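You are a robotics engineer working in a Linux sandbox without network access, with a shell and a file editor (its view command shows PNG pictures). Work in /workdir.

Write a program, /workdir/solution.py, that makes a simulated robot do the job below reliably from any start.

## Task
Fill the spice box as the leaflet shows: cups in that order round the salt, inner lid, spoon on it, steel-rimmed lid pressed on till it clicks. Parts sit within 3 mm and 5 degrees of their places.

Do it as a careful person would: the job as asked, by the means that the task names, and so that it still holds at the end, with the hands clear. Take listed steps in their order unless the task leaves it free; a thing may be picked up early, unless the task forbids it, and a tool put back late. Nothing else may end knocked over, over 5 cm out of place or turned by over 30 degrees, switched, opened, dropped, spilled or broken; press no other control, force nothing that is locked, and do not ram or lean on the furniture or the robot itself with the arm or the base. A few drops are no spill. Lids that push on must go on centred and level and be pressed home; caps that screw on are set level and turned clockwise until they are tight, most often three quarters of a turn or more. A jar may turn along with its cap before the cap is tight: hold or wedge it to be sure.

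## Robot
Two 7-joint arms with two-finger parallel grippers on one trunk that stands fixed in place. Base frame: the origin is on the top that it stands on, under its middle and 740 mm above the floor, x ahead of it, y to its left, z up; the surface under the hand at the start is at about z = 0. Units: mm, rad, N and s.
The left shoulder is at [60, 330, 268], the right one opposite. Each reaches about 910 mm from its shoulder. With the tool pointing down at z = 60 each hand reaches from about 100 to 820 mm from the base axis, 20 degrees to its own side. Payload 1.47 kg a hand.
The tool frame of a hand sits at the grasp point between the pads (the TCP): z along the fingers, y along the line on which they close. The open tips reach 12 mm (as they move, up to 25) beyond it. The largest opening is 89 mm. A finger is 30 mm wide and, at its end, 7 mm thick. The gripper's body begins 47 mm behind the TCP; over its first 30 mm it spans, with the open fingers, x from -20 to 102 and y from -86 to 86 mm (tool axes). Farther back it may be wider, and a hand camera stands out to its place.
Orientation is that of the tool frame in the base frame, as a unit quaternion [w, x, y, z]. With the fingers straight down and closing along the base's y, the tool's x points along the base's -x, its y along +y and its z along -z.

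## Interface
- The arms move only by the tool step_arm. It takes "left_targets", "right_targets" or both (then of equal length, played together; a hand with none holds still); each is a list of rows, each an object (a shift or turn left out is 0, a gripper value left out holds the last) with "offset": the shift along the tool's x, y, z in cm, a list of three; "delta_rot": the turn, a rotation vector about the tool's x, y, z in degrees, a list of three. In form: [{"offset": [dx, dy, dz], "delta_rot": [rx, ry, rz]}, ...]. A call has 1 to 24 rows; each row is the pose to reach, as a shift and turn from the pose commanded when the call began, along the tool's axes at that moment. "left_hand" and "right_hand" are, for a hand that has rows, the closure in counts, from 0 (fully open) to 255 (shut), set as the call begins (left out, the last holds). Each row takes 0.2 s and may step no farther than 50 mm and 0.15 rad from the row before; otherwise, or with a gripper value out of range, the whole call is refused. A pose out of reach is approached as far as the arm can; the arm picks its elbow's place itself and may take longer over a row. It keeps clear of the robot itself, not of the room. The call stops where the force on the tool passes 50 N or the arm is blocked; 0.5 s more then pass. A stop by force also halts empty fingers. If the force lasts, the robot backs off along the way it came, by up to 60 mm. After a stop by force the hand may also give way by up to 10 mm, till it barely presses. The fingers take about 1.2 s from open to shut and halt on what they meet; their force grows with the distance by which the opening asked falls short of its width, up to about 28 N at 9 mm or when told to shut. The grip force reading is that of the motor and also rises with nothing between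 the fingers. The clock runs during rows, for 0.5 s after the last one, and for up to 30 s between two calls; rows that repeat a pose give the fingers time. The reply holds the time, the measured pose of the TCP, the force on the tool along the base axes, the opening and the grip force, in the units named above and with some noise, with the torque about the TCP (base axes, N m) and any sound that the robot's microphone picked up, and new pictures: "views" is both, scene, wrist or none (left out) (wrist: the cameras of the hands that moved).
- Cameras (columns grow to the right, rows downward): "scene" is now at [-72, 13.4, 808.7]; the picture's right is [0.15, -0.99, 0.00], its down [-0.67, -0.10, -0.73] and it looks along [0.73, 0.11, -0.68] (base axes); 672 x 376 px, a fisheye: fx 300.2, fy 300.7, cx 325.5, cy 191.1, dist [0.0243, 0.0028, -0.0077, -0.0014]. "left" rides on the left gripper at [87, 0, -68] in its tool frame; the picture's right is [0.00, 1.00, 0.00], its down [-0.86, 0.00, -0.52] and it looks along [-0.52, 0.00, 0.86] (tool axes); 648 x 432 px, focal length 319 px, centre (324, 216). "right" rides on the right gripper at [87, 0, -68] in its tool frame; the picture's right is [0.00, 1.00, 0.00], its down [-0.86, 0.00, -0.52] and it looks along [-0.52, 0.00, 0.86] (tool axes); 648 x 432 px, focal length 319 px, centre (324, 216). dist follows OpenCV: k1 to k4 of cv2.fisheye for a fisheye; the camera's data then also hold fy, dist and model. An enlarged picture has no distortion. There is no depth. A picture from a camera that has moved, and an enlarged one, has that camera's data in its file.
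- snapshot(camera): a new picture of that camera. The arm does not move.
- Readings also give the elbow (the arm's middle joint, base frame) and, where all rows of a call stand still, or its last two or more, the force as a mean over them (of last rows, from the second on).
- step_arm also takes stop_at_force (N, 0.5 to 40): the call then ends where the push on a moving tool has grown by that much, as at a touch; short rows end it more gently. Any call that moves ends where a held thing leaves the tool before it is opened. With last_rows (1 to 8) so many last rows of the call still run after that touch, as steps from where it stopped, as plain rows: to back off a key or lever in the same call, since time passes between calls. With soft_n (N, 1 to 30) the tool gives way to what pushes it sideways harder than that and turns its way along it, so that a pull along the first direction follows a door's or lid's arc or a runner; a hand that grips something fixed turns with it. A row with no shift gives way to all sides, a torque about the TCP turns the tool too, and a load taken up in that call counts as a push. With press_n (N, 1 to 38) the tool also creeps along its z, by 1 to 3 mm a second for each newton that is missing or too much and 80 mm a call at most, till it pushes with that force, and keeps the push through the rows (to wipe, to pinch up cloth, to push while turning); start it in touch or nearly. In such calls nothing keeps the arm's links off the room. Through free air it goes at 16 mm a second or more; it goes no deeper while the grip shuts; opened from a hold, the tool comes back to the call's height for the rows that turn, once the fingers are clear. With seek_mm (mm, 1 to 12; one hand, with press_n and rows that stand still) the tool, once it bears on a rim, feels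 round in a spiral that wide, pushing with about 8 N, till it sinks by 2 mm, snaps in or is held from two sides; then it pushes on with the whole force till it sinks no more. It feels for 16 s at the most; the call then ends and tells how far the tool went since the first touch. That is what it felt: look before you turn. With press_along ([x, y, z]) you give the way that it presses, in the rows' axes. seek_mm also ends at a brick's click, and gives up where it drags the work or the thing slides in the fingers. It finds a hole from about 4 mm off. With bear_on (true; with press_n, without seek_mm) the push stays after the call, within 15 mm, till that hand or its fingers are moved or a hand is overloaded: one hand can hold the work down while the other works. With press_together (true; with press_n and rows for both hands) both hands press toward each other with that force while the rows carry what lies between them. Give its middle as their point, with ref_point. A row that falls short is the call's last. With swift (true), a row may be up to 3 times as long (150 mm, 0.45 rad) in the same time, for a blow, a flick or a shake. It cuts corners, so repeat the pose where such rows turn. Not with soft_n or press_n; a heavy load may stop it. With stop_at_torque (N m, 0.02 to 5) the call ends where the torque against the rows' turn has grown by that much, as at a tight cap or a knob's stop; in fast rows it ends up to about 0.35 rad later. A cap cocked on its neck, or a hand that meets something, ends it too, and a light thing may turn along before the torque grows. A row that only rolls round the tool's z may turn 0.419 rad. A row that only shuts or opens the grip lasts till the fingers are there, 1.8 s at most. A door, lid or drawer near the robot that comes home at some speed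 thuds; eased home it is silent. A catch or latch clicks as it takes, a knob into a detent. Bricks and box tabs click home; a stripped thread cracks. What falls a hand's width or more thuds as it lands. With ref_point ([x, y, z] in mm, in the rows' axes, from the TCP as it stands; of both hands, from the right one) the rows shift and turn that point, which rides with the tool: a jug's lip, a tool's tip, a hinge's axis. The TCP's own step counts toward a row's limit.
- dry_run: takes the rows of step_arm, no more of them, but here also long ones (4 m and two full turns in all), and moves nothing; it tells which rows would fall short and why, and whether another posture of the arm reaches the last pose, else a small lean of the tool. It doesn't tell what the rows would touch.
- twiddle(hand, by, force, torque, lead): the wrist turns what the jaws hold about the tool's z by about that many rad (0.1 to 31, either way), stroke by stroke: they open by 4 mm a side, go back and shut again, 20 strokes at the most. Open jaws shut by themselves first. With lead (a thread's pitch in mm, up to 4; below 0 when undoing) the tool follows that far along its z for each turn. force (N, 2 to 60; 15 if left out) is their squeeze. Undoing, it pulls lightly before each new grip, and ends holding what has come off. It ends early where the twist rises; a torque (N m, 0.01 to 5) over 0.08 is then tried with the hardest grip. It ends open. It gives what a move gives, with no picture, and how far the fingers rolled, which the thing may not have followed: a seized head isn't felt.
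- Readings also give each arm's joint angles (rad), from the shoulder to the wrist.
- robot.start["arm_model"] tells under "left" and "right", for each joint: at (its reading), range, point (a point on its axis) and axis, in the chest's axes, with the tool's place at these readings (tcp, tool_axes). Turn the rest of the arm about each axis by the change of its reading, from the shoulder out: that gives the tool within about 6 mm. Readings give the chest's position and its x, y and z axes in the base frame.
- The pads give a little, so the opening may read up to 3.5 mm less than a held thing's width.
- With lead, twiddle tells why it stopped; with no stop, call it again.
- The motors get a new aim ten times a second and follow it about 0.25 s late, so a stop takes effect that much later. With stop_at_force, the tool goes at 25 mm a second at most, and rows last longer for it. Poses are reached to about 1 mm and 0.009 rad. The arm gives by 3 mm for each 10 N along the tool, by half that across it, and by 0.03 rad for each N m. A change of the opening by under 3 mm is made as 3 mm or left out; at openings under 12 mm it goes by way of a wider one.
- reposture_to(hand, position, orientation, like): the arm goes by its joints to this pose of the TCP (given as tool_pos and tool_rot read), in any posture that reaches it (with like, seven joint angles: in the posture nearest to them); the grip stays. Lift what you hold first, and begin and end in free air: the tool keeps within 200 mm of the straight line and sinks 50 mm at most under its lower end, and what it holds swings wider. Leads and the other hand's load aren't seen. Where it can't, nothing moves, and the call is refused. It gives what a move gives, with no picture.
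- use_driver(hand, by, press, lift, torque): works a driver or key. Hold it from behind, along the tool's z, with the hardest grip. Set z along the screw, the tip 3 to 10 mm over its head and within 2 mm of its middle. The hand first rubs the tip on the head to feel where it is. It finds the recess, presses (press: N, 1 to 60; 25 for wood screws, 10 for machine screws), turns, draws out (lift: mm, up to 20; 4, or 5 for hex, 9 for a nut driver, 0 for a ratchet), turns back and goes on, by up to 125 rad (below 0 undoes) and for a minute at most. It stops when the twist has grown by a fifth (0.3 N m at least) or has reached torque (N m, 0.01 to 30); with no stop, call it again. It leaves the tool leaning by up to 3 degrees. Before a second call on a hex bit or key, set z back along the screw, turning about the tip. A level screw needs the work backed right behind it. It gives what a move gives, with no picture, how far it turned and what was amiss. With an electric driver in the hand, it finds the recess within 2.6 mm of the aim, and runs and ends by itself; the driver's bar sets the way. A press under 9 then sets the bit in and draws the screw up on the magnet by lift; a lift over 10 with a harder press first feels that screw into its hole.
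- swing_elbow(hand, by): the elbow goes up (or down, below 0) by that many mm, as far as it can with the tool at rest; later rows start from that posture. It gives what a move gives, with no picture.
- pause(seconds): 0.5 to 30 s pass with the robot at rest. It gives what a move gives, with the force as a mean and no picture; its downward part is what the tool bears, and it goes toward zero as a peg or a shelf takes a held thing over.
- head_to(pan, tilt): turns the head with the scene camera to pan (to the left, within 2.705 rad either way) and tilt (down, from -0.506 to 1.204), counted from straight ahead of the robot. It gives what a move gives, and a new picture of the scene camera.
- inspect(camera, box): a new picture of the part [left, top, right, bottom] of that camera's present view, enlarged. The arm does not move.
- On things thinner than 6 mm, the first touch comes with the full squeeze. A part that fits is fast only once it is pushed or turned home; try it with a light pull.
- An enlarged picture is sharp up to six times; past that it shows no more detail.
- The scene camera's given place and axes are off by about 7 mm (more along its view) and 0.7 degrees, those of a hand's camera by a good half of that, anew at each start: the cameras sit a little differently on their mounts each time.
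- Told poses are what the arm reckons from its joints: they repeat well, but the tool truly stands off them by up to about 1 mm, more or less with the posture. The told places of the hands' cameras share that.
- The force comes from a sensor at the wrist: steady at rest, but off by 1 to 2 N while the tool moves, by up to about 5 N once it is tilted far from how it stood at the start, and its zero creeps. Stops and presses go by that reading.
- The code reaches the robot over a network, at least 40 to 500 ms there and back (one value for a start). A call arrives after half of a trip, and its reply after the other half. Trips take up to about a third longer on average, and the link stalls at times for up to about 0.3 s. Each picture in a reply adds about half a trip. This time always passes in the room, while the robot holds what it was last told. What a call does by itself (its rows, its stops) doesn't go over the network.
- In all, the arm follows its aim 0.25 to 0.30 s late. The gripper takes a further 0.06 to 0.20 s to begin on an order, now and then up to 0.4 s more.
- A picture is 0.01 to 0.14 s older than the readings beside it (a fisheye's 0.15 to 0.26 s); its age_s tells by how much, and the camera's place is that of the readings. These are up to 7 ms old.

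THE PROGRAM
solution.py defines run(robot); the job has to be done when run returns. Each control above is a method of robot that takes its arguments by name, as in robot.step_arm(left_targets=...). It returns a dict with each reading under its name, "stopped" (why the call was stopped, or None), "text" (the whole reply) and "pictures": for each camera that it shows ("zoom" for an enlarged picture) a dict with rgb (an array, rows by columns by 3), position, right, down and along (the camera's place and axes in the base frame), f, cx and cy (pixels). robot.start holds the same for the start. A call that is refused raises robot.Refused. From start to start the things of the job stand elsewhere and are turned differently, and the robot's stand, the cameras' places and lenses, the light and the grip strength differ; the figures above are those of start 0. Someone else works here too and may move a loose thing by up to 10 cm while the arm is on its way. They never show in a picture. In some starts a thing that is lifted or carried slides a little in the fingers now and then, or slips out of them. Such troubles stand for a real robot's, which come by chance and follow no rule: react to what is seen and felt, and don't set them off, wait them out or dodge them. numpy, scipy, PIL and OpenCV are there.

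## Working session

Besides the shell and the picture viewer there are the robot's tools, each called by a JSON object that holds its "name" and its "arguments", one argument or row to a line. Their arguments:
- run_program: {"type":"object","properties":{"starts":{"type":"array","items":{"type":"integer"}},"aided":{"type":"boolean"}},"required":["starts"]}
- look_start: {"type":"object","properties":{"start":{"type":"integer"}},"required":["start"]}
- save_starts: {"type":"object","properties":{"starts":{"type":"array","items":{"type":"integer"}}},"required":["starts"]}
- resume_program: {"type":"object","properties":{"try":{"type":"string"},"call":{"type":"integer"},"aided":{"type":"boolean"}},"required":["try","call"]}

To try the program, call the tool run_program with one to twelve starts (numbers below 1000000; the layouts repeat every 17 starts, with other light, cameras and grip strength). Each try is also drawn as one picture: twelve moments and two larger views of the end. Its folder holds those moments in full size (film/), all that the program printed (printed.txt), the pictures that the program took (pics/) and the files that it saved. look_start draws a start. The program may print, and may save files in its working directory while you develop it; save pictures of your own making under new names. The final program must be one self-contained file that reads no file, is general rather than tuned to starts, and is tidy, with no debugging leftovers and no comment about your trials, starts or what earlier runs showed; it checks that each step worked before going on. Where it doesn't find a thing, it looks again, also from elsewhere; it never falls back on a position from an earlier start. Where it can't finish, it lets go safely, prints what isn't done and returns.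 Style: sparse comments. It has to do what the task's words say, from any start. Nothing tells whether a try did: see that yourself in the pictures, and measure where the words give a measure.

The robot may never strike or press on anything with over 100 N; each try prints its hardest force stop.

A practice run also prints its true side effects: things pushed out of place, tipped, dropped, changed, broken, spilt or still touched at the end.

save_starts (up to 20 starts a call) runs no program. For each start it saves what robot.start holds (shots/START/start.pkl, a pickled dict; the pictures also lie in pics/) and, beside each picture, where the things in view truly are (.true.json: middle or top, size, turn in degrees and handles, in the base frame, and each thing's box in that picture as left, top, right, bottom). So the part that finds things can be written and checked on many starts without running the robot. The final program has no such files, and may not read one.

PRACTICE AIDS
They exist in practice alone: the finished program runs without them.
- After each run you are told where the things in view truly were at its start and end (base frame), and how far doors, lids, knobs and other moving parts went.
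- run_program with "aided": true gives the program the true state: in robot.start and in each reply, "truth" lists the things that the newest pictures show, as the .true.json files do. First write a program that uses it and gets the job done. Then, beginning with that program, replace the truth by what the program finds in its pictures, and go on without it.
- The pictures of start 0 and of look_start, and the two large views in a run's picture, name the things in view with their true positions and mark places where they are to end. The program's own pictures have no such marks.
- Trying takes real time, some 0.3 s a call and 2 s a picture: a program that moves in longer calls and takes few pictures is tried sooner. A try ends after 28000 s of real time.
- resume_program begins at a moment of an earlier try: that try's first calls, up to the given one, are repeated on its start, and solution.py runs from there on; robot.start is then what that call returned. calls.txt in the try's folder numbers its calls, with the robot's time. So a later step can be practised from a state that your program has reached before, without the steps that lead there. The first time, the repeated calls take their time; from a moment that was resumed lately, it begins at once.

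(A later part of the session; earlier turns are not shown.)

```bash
            if still and np.linalg.norm(change[:3, 3]) < 16 and np.linalg.norm(turn_of(change[:3, :3])) < 8:
                break
        else:
            raise Trouble(f'the {part.name or "cup"} could not be lined up')
        hand = move.hand
        grip = self.take(part, move, planned)
        self.check_hold(hand, part, grip, hand.follow([backed(hand.pose, 20)], step=10))
        self.check_hold(hand, part, grip, hand.follow(move.path, step=35))
        self.set_down(part, move, grip, final)
        if isinstance(part, OuterLid):
            self.press_home(hand)
        self.let_go(hand, part.width)
        if final:
            part.pose = self.home(part)
        self.locate(hand, part)

    def recover(self):
        """Sets down what is still held and lifts the hands."""
        if self.holding:
            hand, part = self.holding
            hand.follow([shifted(hand.pose, (25 - hand.pose[2, 3]) * UP)], step=5, stop_at_force=3)
            self.let_go(hand, part.width)
        for hand in self.busy:
            if hand.width < 85 or hand.pose[2, 3] < HOVER - 10:
                self.let_go(hand, max(hand.width - 6, 0))

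    def work_on(self, part, done):
        for _ in range(6):
            if done():
                return
            try:
                self.shift(part)
            except Trouble as trouble:
                print('Trying again:', trouble)
                self.recover()
        if not done():
            raise Trouble(f'the {part.name or "cup"} could not be placed')

    def fill(self):
        self.survey()
        self.name_cups()
        for cup in self.cups:
            self.work_on(cup, lambda: cup.colour is not None)
        self.name_cups()
        parts = {part.name: part for part in self.room.parts}
        for name in self.steps():
            if name not in parts:
                raise Trouble(f'the {name} was not found')
            self.work_on(parts[name], lambda: self.is_home(parts[name]))
            self.placed.append(parts[name])
            print('DONE', name, self.busy[0].reply['t'], (parts[name].pos - self.home(parts[name])[:3, 3]).round(1))  #DBG

    def steps(self):
        return list(SPICES) + [part.name for part in self.others]


def run(robot):
    job = Job(robot)
    try:
        job.fill()
    except (Trouble, robot.Refused) as trouble:
        print(f'Stopped, because {trouble}. Not done:', ', '.join(job.steps()[len(job.placed):]))
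    job.recover()
    for hand in list(job.busy):
        job.park(hand)
E
python3 - <<'E'
s=open('/workdir/src/e_parts.py').read()
s=s.replace("    enough = 0.5\n","    enough = 0.5\n    view = None\n")
s=s.replace("    enough = 0.66\n","    enough = 0.62\n    play, entry = [5, 0.7, 5, 1, 10, 1], 18\n")
s=s.replace("21.0, 14.0\n","21.0, 14.0\n    play, entry = [3, 0.5, 3, 0.5, 1, 0.5], 18\n")
s=s.replace("48.0, 18.0\n","48.0, 18.0\n    play, entry = [3, 0.7, 3, 1, 2, 1], 14\n")
s=s.replace("'spoon', 41.0, 9.0, 11.0\n","'spoon', 41.0, 9.0, 11.0\n    play, entry = [4, 0.5, 2, 1, 4, 1], 10\n")
open('/workdir/src/e_parts.py','w').write(s)
s=open('/workdir/src/a_head.py').read()
s=s.replace("LEAFLET_HALF, LEAFLET_DEPTH","LID_SHEET, LID_SEAT = 3.0, 40.0\nLEAFLET_HALF, LEAFLET_DEPTH")
open('/workdir/src/a_head.py','w').write(s)
E
cat > build.sh <<'E'
#!/bin/bash
cd /workdir
if [ "$1" = final ]; then cat src/*.py | grep -v '#DBG' > solution.py; else cat src/*.py > solution.py; fi
python3 -c "import ast;ast.parse(open('solution.py').read())" && wc -l solution.py
E
chmod +x build.sh; ./build.sh
cat > t10.py <<'E'
from dev import *
import json
class R:
    Refused=RuntimeError
NAMES={'flat inner lid':InnerLid,'deep window lid':OuterLid,'brass spice spoon':Spoon}
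def truth(s):
    T={}
    for c in ['scene','left','right']:
        for t in json.load(open(f'shots/{s}/pics/000_{c}.true.json'))['things']: T[t['name']]=t
    return T
def setup(s):
    r=R(); r.start=pickle.load(open(f'shots/{s}/start.pkl','rb')); j=Job(r); T=truth(s)
    b=T['round spice box']['centre']; j.room.box=np.array([b[0],b[1],12,0.]); l=T['spice box leaflet']['centre']; j.room.leaflet=frame([l[0]-96,l[1],0])
    by=T['blue work board']['centre'][1]
    j.room.free=np.array([[x,y,12] for x in range(245,500,20) for y in np.arange(by-385,by+385,20)],float)
    for n,t in T.items():
        c=np.array(t['centre'],float)
        if n in NAMES:
            p=[o for o in j.others if isinstance(o,NAMES[n])][0]; p.pose=frame([c[0],c[1],20 if 'spoon' in n else 12],turn(-90*UP))
        elif 'cup' in n:
            p=Cup('salt' in n); p.name=n[:-4]; d=180 if c[0]<200 else 0 if c[0]>540 else 90*np.sign(c[1]-by)
            if t['tilt']>60: d=175 if c[1]>0 else -85
            p.pose=frame(c,turn(t['tilt']*heading(d+90))); j.cups.append(p)
    j.room.parts=j.cups+[o for o in j.others if o.pose is not None]
    return j
if __name__=='__main__':
  for s in map(int,sys.argv[1:]):
    j=setup(s); P={p.name:p for p in j.room.parts}
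    for n in j.steps():
        if n not in P: print(s,n,'unknown'); continue
        t=time.time(); p=P[n]
        m=next(j.plans(p),None)
        r=min(flat(p.pos-h.kin.shoulder) for h in j.hands)
        if m is None: print(s,n,'NONE',p.pos,r)
        elif m[1].cost>6 or not m[0]:
            f,m=m; print(s,n[:6],f'r{r:.0f} t{p.tilt:.0f}',f,m.hand.name,round(m.cost,1),'side',round(float(wrap(side_of(m.grasp)-bearing(p.pos-m.hand.kin.shoulder)))),'lean',round(between(m.grasp[:3,2],-UP)),m.posture.round(1),round(time.time()-t,1))
        p.pose=j.home(p); j.placed.append(p)
E
time python3 t10.py 0 16 13 15
```

```text
1404 solution.py
0 chilli r128 t27 False right 3.5 side -106 lean 13 [ 1.4  0.4 -0.   1.8 -0.1  0.7  2. ] 0.9
0 cardam r509 t0 True right 7.2 side -76 lean 0 [ 0.5  0.2 -0.   2.   0.   0.9  1.3] 0.7
16 urad dal NONE [ 223. -518.   20.] 248.89879469374696
16 mustard seed NONE [162. 376.  20.] 111.85173221725266
16 turmer r204 t0 True right 6.8 side -7 lean 12 [-0.4 -0.6 -0.   2.8  0.   1.2  0.1] 0.8
13 mustar r332 t23 True left 9.7 side 83 lean 12 [ 1.2 -0.5  0.2  2.8 -0.1  0.8  1.7] 0.2
13 spoon unknown
15 corian r130 t32 False left 3.9 side 80 lean 2 [1.4 1.  0.  0.7 0.  1.5 1.4] 0.7
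15 cardam r578 t23 True right 7.4 side -152 lean 20 [ 0.4  0.7 -0.   1.2  0.3  1.4  2.4] 0.3
real	0m32.345s
user	0m32.352s
sys	0m0.084s
```

```bash
cd /workdir && wc -l src/*.py && cat src/a_head.py src/b_arm.py
```

```text
  115 src/a_head.py
   83 src/b_arm.py
  207 src/c_view.py
   83 src/d_things.py
  261 src/e_parts.py
   69 src/f_hand.py
   71 src/g_room.py
   58 src/h_plan.py
  457 src/i_job.py
 1404 total
"""Fill the spice box: nine cups, inner lid, spoon, outer lid. Lengths in mm, angles in degrees."""
import copy
import itertools
from collections import namedtuple

import cv2
import numpy as np
from scipy.ndimage import gaussian_filter, gaussian_filter1d, map_coordinates, maximum_filter
from scipy.optimize import least_squares, linear_sum_assignment
from scipy.spatial.transform import Rotation

# The leaflet's order, each spice with its well (eighths of a turn from straight ahead; 8 is the middle) and its look:
# the logarithms of red over green, green over blue, green and graininess.
SPICES = {
    'salt': (8, [0.01, 0.03, 5.27, -4.41]),
    'urad dal': (3, [0.07, 0.17, 5.08, -3.10]),
    'chilli powder': (2, [0.90, 0.10, 3.96, -4.20]),
    'mustard seed': (1, [0.07, 0.01, 3.92, -3.91]),
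    'turmeric': (0, [0.32, 1.13, 4.84, -4.24]),
    'coriander seed': (7, [0.19, 0.39, 4.59, -2.67]),
    'cardamom': (6, [-0.15, 0.61, 4.63, -2.99]),
    'red lentil': (5, [0.62, 0.50, 4.49, -3.13]),
    'cumin seed': (4, [0.23, 0.27, 4.23, -3.14]),
}
SPOON_OFFSET, SPOON_WELL = 50.3, 4

UP = np.array([0.0, 0.0, 1.0])
TABLE_MIDDLE, TABLE_HALF = np.array([370.0, 0.0]), np.array([340.0, 720.0])
LEVELS = (-12, -6, 0, 6, 12)  # apparent heights before a camera is calibrated
CAMERA, CAMERA_PITCH = np.array([87.0, 0.0, -68.0]), 31.1
COLUMN, MAST, HOVER = 56.0, 62.0, 160.0

# The parts' sizes; heights count from a part's own foot.
BOARD = 12.0
BOX_RADIUS, BOX_INSIDE, BOX_HEIGHT, TRAY, SEAT = 102.9, 99.7, 50.0, 18.0, 2.0
WELL_RING, WELL_RADIUS = 67.5, 20.8
LID_SHEET, LID_SEAT = 3.0, 40.0
LEAFLET_HALF, LEAFLET_DEPTH, LEAFLET_HEIGHT = 210.0, 193.0, 265.0
CUP_HEIGHT, FILL_DEPTH, RIM_HALF = 34.0, 8.7, 0.55

UPRIGHT, FREE = [10, 10, 8, 0.2, 0.2, 1], [10, 10, 8, 12, 12, 12]  # doubts in a fit


class Trouble(Exception):
    """A step did not work out."""


def unit(v):
    return v / np.maximum(np.linalg.norm(v, axis=-1, keepdims=True), 1e-12)


def heading(angle):
    a = np.radians(angle)
    return np.stack([np.cos(a), np.sin(a), 0 * a], -1)


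def bearing(v):
    return np.degrees(np.arctan2(v[..., 1], v[..., 0]))


def wrap(angle, period=360.0):
    return (angle + period / 2) % period - period / 2


def turn(vector):
    return Rotation.from_rotvec(vector, degrees=True).as_matrix()


def turn_of(rot):
    return Rotation.from_matrix(rot).as_rotvec(degrees=True)


def between(a, b):
    return np.degrees(np.arccos(np.clip(np.sum(unit(a) * unit(b), -1), -1, 1)))


def flat(v):
    return np.linalg.norm(np.asarray(v)[..., :2], axis=-1)


def frame(pos, rot=np.eye(3)):
    pose = np.zeros(np.broadcast_shapes(np.shape(pos)[:-1], np.shape(rot)[:-2]) + (4, 4))
    pose[..., :3, :3], pose[..., :3, 3], pose[..., 3, 3] = rot, pos, 1
    return pose


def shifted(pose, by):
    return frame(by) @ pose


def apply(pose, points):
    return points @ np.swapaxes(pose[..., :3, :3], -1, -2) + pose[..., None, :3, 3]


def tool_frame(side, pitch=0.0):
    """Fingers down and the camera toward `side`; a positive pitch lifts the camera's side."""
    x = heading(side)
    return np.column_stack([x, np.cross(-UP, x), -UP]) @ turn([0, pitch, 0])


def side_of(pose):
    return bearing(pose[..., :3, 1]) + 90


def turned(pose, about, angles):
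    """A pose turned about the vertical through a point."""
    return frame(about, turn(np.multiply.outer(angles, UP))) @ shifted(pose, -about)


def backed(pose, by):
    return shifted(pose, -np.asarray(by)[..., None] * pose[..., :3, 2])


def rim_radius(big):
    return 21.5 + 6.0 * big


# ---------------------------------------------------------------- arms

def tip_reach(opening):
    return np.interp(opening, [0, 19, 32, 44, 54, 63, 76, 89], [24.8, 25.4, 25.0, 23.8, 22.4, 20.7, 17.2, 12.4])


class Kinematics:
    def __init__(self, model, chest, chest_axes):
        rot = np.array(chest_axes).T
        self.points = np.array(model['point']) @ rot.T + chest
        self.axes = unit(np.array(model['axis']) @ rot.T)
        self.tcp = rot @ model['tcp'] + chest
        self.rot = rot @ np.array(model['tool_axes']).T
        self.at = np.array(model['at'])
        self.low, self.high = np.array(model['range']).T
        self.shoulder = self.points[0]
        self.skew = np.cross(np.eye(3)[None], self.axes[:, None])

    def forward(self, q):
        """Joint places, joint axes and tool poses for a batch of postures."""
        rot, shift = np.tile(np.eye(3), (len(q), 1, 1)), np.zeros((len(q), 3))
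        points, axes = [], []
        for i, k in enumerate(self.skew):
            points.append(rot @ self.points[i] + shift)
            axes.append(rot @ self.axes[i])
            a = (q[:, i] - self.at[i])[:, None, None]
            rot = rot @ (np.eye(3) + np.sin(a) * k + (1 - np.cos(a)) * (k @ k))
            shift = points[-1] - rot @ self.points[i]
        return np.stack(points, 1), np.stack(axes, 1), rot @ self.tcp + shift, rot @ self.rot

    def solve(self, poses, q, rounds=30):
        """Postures near q that reach the poses, and which of them do."""
        pos, rot = poses[:, :3, 3], poses[:, :3, :3]
        low, high = self.low + 0.06, self.high - 0.06
        for _ in range(rounds):
            points, axes, tcp, now = self.forward(q)
            spin = Rotation.from_matrix(rot @ now.transpose(0, 2, 1)).as_rotvec()
            error = np.concatenate([(pos - tcp) / 300, spin], 1)
            size = np.linalg.norm(error, axis=1)
            if size.max() < 0.002:
                break
            jac = np.concatenate([np.cross(axes, tcp[:, None] - points) / 300, axes], 2)
            room = np.minimum(q - low, high - q)
            weighted = jac * np.clip(room / 0.4, 0.03, 1)[..., None]
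            gram = jac.transpose(0, 2, 1) @ weighted + 5e-4 * np.eye(6)
            error /= np.maximum(1, size / 0.5)[:, None]
            q = np.clip(q + (weighted @ np.linalg.solve(gram, error[..., None]))[..., 0], low, high)
        return q, size < 0.004

    def postures(self, poses, flipped=False):
        """Elbow-up postures for a batch of poses; the flipped wrist works close to the arm's own foot."""
        pos, rot = poses[:, :3, 3], poses[:, :3, :3]
        sense = np.sign(self.axes[0, 2])
        wrist = pos - 240 * rot[:, :, 2] - self.shoulder
        q = np.tile([0, -0.3, 0, 2.7, 2.7, -0.8, 0] if flipped else [0, -0.2, 0, 2.1, 0, 1.1, 0], (len(pos), 1))
        q[:, 0] = sense * np.radians(bearing(wrist))
        roll = sense * np.radians(bearing(wrist) - bearing(rot[:, :, 0]))
        q[:, 4] *= np.where(roll < 0, -1, 1)
        q[:, 6] = np.clip(roll - q[:, 4], -2.8, 2.8)
        return self.solve(poses, q)

    def strain(self, q):
        """A cost for joints near their ends and for a hand near the arm's own column."""
        room = np.minimum(q - self.low, self.high - q)
        points, _, tcp, rot = self.forward(q)
        balls = np.array([[0, 0, -10], [0, 55, -55], [0, -55, -55], [82, 0, -70], [0, 0, -110], [0, 0, -170], [0, 0, -240]])
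        gaps = flat(apply(frame(tcp, rot), balls) - points[:, :1]) - [25, 26, 26, 30, 45, 48, 50] - COLUMN
        return ((np.clip(1 - room / 0.5, 0, 1) ** 2).sum(1) + np.clip(-q[:, 1] - 0.8, 0, 2) + 0.15 * abs(q[:, 4])
                + np.clip(1 - gaps.min(1) / 45, 0, 2) ** 2 * 3)

    def arcs(self, starts, ends, long_way):
        """Paths that swing round the shoulder; the tool turns the short or the long way round."""
        t = np.linspace(0, 1, 11)[1:, None]
        a, b = starts[:, :3, 3] - self.shoulder, ends[:, :3, 3] - self.shoulder
        radius, angle = flat(a) + t * (flat(b) - flat(a)), bearing(a) + t * (bearing(b) - bearing(a))
        pos = self.shoulder + radius[..., None] * heading(angle) + (a + t[..., None] * (b - a)) * UP
        spin = wrap(side_of(ends) - side_of(starts))
        spin -= 360 * np.sign(spin) * long_way
        rest = turn_of(turn(-spin[:, None] * UP) @ ends[:, :3, :3] @ starts[:, :3, :3].transpose(0, 2, 1))
        rot = [turn(k * spin[:, None] * UP) @ turn(k * rest) @ starts[:, :3, :3] for k in t]
        return frame(pos, np.array(rot)).swapaxes(0, 1)
```

```bash
cd /workdir && cat src/c_view.py src/d_things.py
```

```text
# ---------------------------------------------------------------- pictures

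def circle(centre, radius, count):
    """A curve: points and tangents, side by side."""
    angles = np.arange(count) * 360 / count
    return np.hstack([centre + radius * heading(angles), heading(angles + 90)])


def segment(a, b, count):
    return np.hstack([np.linspace(a, b, count + 2)[1:-1], np.tile(unit(b - a), (count, 1))])


def sample(image, uv, order=1):
    if image.ndim == 3:
        return np.stack([sample(image[..., c], uv, order) for c in range(image.shape[2])], -1)
    return map_coordinates(image, [uv[..., 1], uv[..., 0]], order=order, mode='constant')


def edge_field(image, blur):
    """Direction of the local edges as a doubled angle, of length near 1 wherever there is an edge."""
    image = cv2.GaussianBlur(np.sqrt(image + 4), (0, 0), blur)
    gy, gx = np.gradient(image, axis=(0, 1))
    parts = np.dstack([(gx * gx - gy * gy).sum(2), (2 * gx * gy).sum(2), (gx * gx + gy * gy).sum(2)])
    parts = cv2.GaussianBlur(parts, (0, 0), blur)
    return parts[..., :2] / (parts[..., 2:] + 0.03 / blur ** 2)


class View:
    """A hand camera's picture; `mount` is the hand's running estimate of its camera's mounting error."""

    def __init__(self, picture, mount, solids=()):
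        self.rgb = picture['rgb'].astype(np.float32)
        self.smooth = cv2.GaussianBlur(self.rgb, (0, 0), 0.7)
        self.size = np.array(self.rgb.shape[1::-1])
        self.f = picture['f']
        self.middle = np.array([picture['cx'], picture['cy']]) - 0.5
        self.told = np.array(picture['position'], float)
        self.told_axes = np.column_stack([picture[k] for k in ('right', 'down', 'along')])
        self.mount = mount
        self.clear = np.zeros(self.rgb.shape[:2], np.uint8)
        self.clear[2:-2, 2:-2] = 1
        for solid in solids:
            self.hide(solid)

    @property
    def eye(self):
        return self.told + self.told_axes @ self.mount[:3]

    @property
    def axes(self):
        return self.told_axes @ turn(self.mount[3:])

    def project(self, points):
        d = (points - self.eye) @ self.axes
        return self.middle + self.f * d[..., :2] / np.maximum(d[..., 2:], 1)

    def ray(self, uv):
        uv = (np.asarray(uv) - self.middle) / self.f
        return np.concatenate([uv, np.ones_like(uv[..., :1])], -1) @ self.axes.T

    def onto(self, points, z):
        """Where the lines of sight through the points meet the level z."""
        d = points - self.eye
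        return self.eye + d * (z - self.eye[2]) / d[..., 2:]

    def scale(self, point):
        return self.f / ((point - self.eye) @ self.axes[:, 2])

    def hide(self, solid):
        solid = solid[(solid - self.eye) @ self.axes[:, 2] > 15]
        if len(solid) > 2:
            cv2.fillConvexPoly(self.clear, cv2.convexHull(self.project(solid).astype(np.int32)), 0)

    def shows(self, points):
        return sample(self.clear, self.project(points), 0) > 0

    def across(self, curve):
        """A curve's pixels and the unit normals there (outward for a circle that faces the camera)."""
        uv = self.project(curve[:, :3])
        along = unit(self.project(curve[:, :3] + 0.1 * curve[:, 3:]) - uv)
        return uv, along[:, ::-1] * [-1, 1]


class Plan:
    """A view redrawn as a map at the level z, rows along y and columns along x."""

    def __init__(self, view, z, middle, half, cell, blur=1.0):
        self.view, self.z, self.cell = view, z, cell
        self.origin = np.asarray(middle)[:2] - half
        size = (2 * np.broadcast_to(half, 2) / cell).astype(int) + 1
        self.grid = self.place(np.stack(np.meshgrid(*map(np.arange, size)), -1))
        uv = view.project(self.grid).astype(np.float32)
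        shrink = abs(view.scale(np.r_[middle[:2], z])) * cell
        image = cv2.GaussianBlur(view.rgb, (0, 0), min(0.4 * shrink, 6)) if shrink > 1.5 else view.rgb
        self.rgb = cv2.remap(image, uv, None, cv2.INTER_LINEAR, borderMode=cv2.BORDER_REPLICATE)
        self.clear = cv2.remap(view.clear, uv, None, cv2.INTER_NEAREST).astype(np.float32)
        self.field = edge_field(self.rgb, blur) * self.clear[..., None]

    @property
    def pale(self):
        return self.rgb.min(2) > 0.78 * self.rgb.max(2)

    def place(self, index):
        xy = self.origin + np.asarray(index) * self.cell
        return np.concatenate([xy, np.full_like(xy[..., :1], self.z, float)], -1)

    def match(self, curve, anchor, least=0.7):
        """How well the curve follows edges when its anchor is moved to each cell."""
        at = self.view.onto(curve[:, :3], self.z)[:, :2]
        along = unit(self.view.onto(curve[:, :3] + 0.1 * curve[:, 3:], self.z)[:, :2] - at)
        index = np.rint((at - anchor[:2]) / self.cell).astype(int)
        reach = min(abs(index).max(), 400)
        index = np.clip(index, -reach, reach) + reach
        kernel = np.zeros((2 * reach + 1, 2 * reach + 1, 3), np.float32)
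        weights = np.c_[along[:, 1] ** 2 - along[:, 0] ** 2, -2 * along.prod(1), np.ones(len(at))]
        np.add.at(kernel, (index[:, 1], index[:, 0]), weights / len(at))
        c, s, seen = (cv2.filter2D(layer, -1, kernel[..., k], borderType=cv2.BORDER_CONSTANT)
                      for k, layer in enumerate((self.field[..., 0], self.field[..., 1], self.clear)))
        return (c + s) / np.maximum(seen, least)

    def mean(self, layer, radius):
        n = int(radius / self.cell)
        disc = (np.hypot(*np.mgrid[-n:n + 1, -n:n + 1]) <= n + 0.3).astype(np.float32)
        seen = cv2.filter2D(self.clear, -1, disc, borderType=cv2.BORDER_CONSTANT)
        total = cv2.filter2D((layer * self.clear).astype(np.float32), -1, disc, borderType=cv2.BORDER_CONSTANT)
        return total / np.maximum(seen, 0.5 * disc.sum())

    def best(self, score):
        row, column = np.unravel_index(score.argmax(), score.shape)
        return score[row, column], self.grid[row, column]

    def peaks(self, score, least, apart):
        top = (score >= maximum_filter(score, int(2 * apart / self.cell) + 1)) & (score > least)
        return sorted(zip(score[top], self.grid[top]), key=lambda peak: -peak[0])


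def find_edges(view, curve, kind, reach):
    """Searches `reach` mm to both sides of a curve.

    kind 0: any step; -1 or 1: darker or brighter outward; between 0 and 1: a pale line of that half width."""
    uv, normal = view.across(curve)
    scale = view.scale(curve[:, :3])
    width = np.maximum(reach * scale, 1.6)
    steps = np.linspace(-1, 1, 33)
    offsets = width[:, None] * steps

    def slope(shift):
        at = uv[:, None] + (offsets + shift)[..., None] * normal[:, None]
        gap = np.maximum(0.6, width / 20)[:, None, None] * normal[:, None]
        return np.sqrt(sample(view.smooth, at + gap) + 4) - np.sqrt(sample(view.smooth, at - gap) + 4)

    line = (kind > 0) & (kind < 1)
    half = np.where(line, np.maximum(kind * scale, 0.9), 0)[:, None]
    outer = slope(half)
    response = np.where((kind == 0)[:, None], np.sqrt((outer ** 2).mean(2)), outer.mean(2) * kind[:, None])
    if line.any():
        response[line] = ((slope(-half) - outer) @ [0.2, 0.35, 0.45])[line]
    response = gaussian_filter1d(response, 0.8, axis=1)
    rows = np.arange(len(uv))
    k = (response * (1 - 0.3 * steps ** 2)).argmax(1)
    inside = (k > 0) & (k < len(steps) - 1)
    k = np.clip(k, 1, len(steps) - 2)
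    a, b, c = (response[rows, k + i] for i in (-1, 0, 1))
    offset = (steps[k] + np.clip((a - c) / np.minimum(a - 2 * b + c, -1e-6) / 2, -1, 1) / 16) * width
    return uv + offset[:, None] * normal, normal / scale[:, None], inside & (b > 0.12)


def support(view, curve, kind, facing):
    """Which points of a curve lie on an edge, and which are in sight."""
    sight = facing & view.shows(curve[:, :3])
    uv, normal, good = find_edges(view, curve, kind, 1.3)
    gap = ((view.project(curve[:, :3]) - uv) * normal).sum(1)
    return sight & good & (abs(gap) < np.maximum(0.5, 0.7 * np.linalg.norm(normal, axis=1))), sight


def agreement(seen, part=slice(None), least=0.35):
    agree, sight = seen[0][part], seen[1][part]
    return agree.sum() / max(sight.sum(), least * len(sight))


def fit(views, model, start, spread, reaches):
    """Moves a model's parameters till its curves lie on the edges in the views.

    model(x, view) gives the curve, the kind of each edge and which points face the camera."""
    x = np.array(start, float)
    stiff = 1 / np.square(spread)
    for reach in reaches:
        found = []
        for view in views:
            curve, kind, facing = model(x, view)
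            uv, normal, good = find_edges(view, curve, kind, reach)
            found.append((view, uv, normal * (good & facing & view.shows(curve[:, :3]))[:, None]))

        def gaps(y):
            return np.concatenate([((view.project(model(y, view)[0][:, :3]) - uv) * normal).sum(1)
                                   for view, uv, normal in found])

        now = gaps(x)
        jac = np.array([gaps(x + 0.01 * e) - now for e in np.eye(len(x))]).T / 0.01
        step = np.zeros(len(x))
        for _ in range(6):
            weighted = jac.T / (max(0.15, reach / 6) ** 2 + (now + jac @ step) ** 2) / 4
            step = -np.linalg.solve(weighted @ jac + np.diag(stiff), weighted @ now + stiff * (x - start))
        x += step
    return x


# ---------------------------------------------------------------- the box

def wells(box):
    """Middles of the eight wells of the ring and of the salt's, at the tray's level; box is x, y, foot, turn."""
    out = heading(box[3] + 45 * np.arange(8))
    return np.r_[WELL_RING * out, [[0, 0, 0]]] + box[:3] + TRAY * UP


def box_curves(box, view, filled=()):
    """The rim's far side, the edges of the empty wells and the rims of the cups in the others."""
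    eye, top = view.eye, box[:3] + BOX_HEIGHT * UP
    rim = circle(top, BOX_RADIUS, 144)
    far = np.sum(unit(rim[:, :3] - eye) * unit(rim[:, :3] - top), 1) > 0.08
    curves, kinds = [rim], [np.zeros(144)]
    tops = wells(box) + (SEAT + CUP_HEIGHT - TRAY) * UP
    for k, well in enumerate(wells(box)):
        big = k == 8
        curves.append(circle(tops[k], rim_radius(big), 32) if k in filled
                      else circle(well, WELL_RADIUS + 6 * big, 32))
        kinds.append(np.full(32, RIM_HALF if k in filled else 0))
    inner = np.vstack(curves[1:])[:, :3]
    open_to_sky = flat(view.onto(inner, top[2]) - top) < BOX_RADIUS - 3
    for k in filled:
        behind = flat(view.onto(inner, tops[k, 2]) - tops[k]) < rim_radius(k == 8) + 2
        open_to_sky &= ~behind | (np.arange(len(inner)) // 32 == k)
    return np.vstack(curves), np.concatenate(kinds), np.r_[far, open_to_sky]


def fit_box(view, box, filled=(), reach=2.5, lift=0.3):
    reaches = [r for r in (7, 5, 3.5, 2.5) if r <= reach] + [1.5, 1.0]
    box = fit([view], lambda x, view: box_curves(x, view, filled), box, [20, 20, lift, 10], reaches)
    seen = support(view, *box_curves(box, view, filled))
    return min(agreement(seen, slice(144), 0.2), agreement(seen, slice(144, None), 0.2)), box


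def find_box(view, filled=(), near=None, levels=(0,)):
    """The box in a view, as (quality, box). `near` is a former box: the search and the turn keep close to it."""
    middle, half = (TABLE_MIDDLE, TABLE_HALF) if near is None else (near[:2], 240)
    places = []
    for level in levels:
        plan = Plan(view, BOARD + BOX_HEIGHT + level, middle, half, 2.0)
        anchor = np.r_[middle, plan.z]
        score = plan.match(circle(anchor, BOX_RADIUS, 240), anchor, 0.5)
        places += [(value, at, BOARD + level) for value, at in plan.peaks(score, 0.15, 12)[:3]]
    best = 0.0, None
    for _, at, foot in sorted(places, key=lambda p: -p[0])[:8]:
        tray = Plan(view, foot + TRAY, at, 125, 1.0, 1.3)
        guesses = []
        for angle in np.arange(-22.5, 22.5, 3) + (0 if near is None else near[3]):
            curve, _, facing = box_curves(np.r_[at[:2], foot, angle], view, filled)
            facing[:144] = False
            value, place = tray.best(tray.match(curve[facing], at, 0.4) * (flat(tray.grid - at) < 10))
            guesses.append((value, np.r_[place[:2], foot, angle]))
        guess = max(guesses, key=lambda g: g[0])[1]
        best = max(best, fit_box(view, guess, filled, 3.5, 3.0 if len(levels) > 1 else 0.5), key=lambda f: f[0])
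        if best[0] > 0.6:
            break
    return best


def calibrate(views, box):
    """Fits a camera's mounting error to several views of the empty box; gives (quality, box)."""
    mount = views[0].mount
    found = [find_box(view, near=box, levels=LEVELS) for view in views]
    marks = [(view, view.project(wells(b))) for view, (quality, b) in zip(views, found) if quality > 0.5]
    if len(marks) < 3:
        return 0.0, box
    start, spread = np.r_[box[[0, 1, 3]], np.zeros(6)], np.array([50, 50, 20, 4, 4, 6, 0.4, 0.4, 0.4])

    def unpack(x):
        mount[:] = x[3:]
        return np.r_[x[:2], BOARD, x[2]]

    def misfit(x):
        places = wells(unpack(x))
        return np.concatenate([(view.project(places) - uv).ravel() / 2 for view, uv in marks] + [(x - start) / spread])

    views = [view for view, _ in marks]
    x = least_squares(misfit, start).x
    box = unpack(fit(views, lambda x, view: box_curves(unpack(x), view), x, spread / 4, [2.5, 1.5, 1.0, 1.0]))
    return min(agreement(support(view, *box_curves(box, view))) for view in views), box
```

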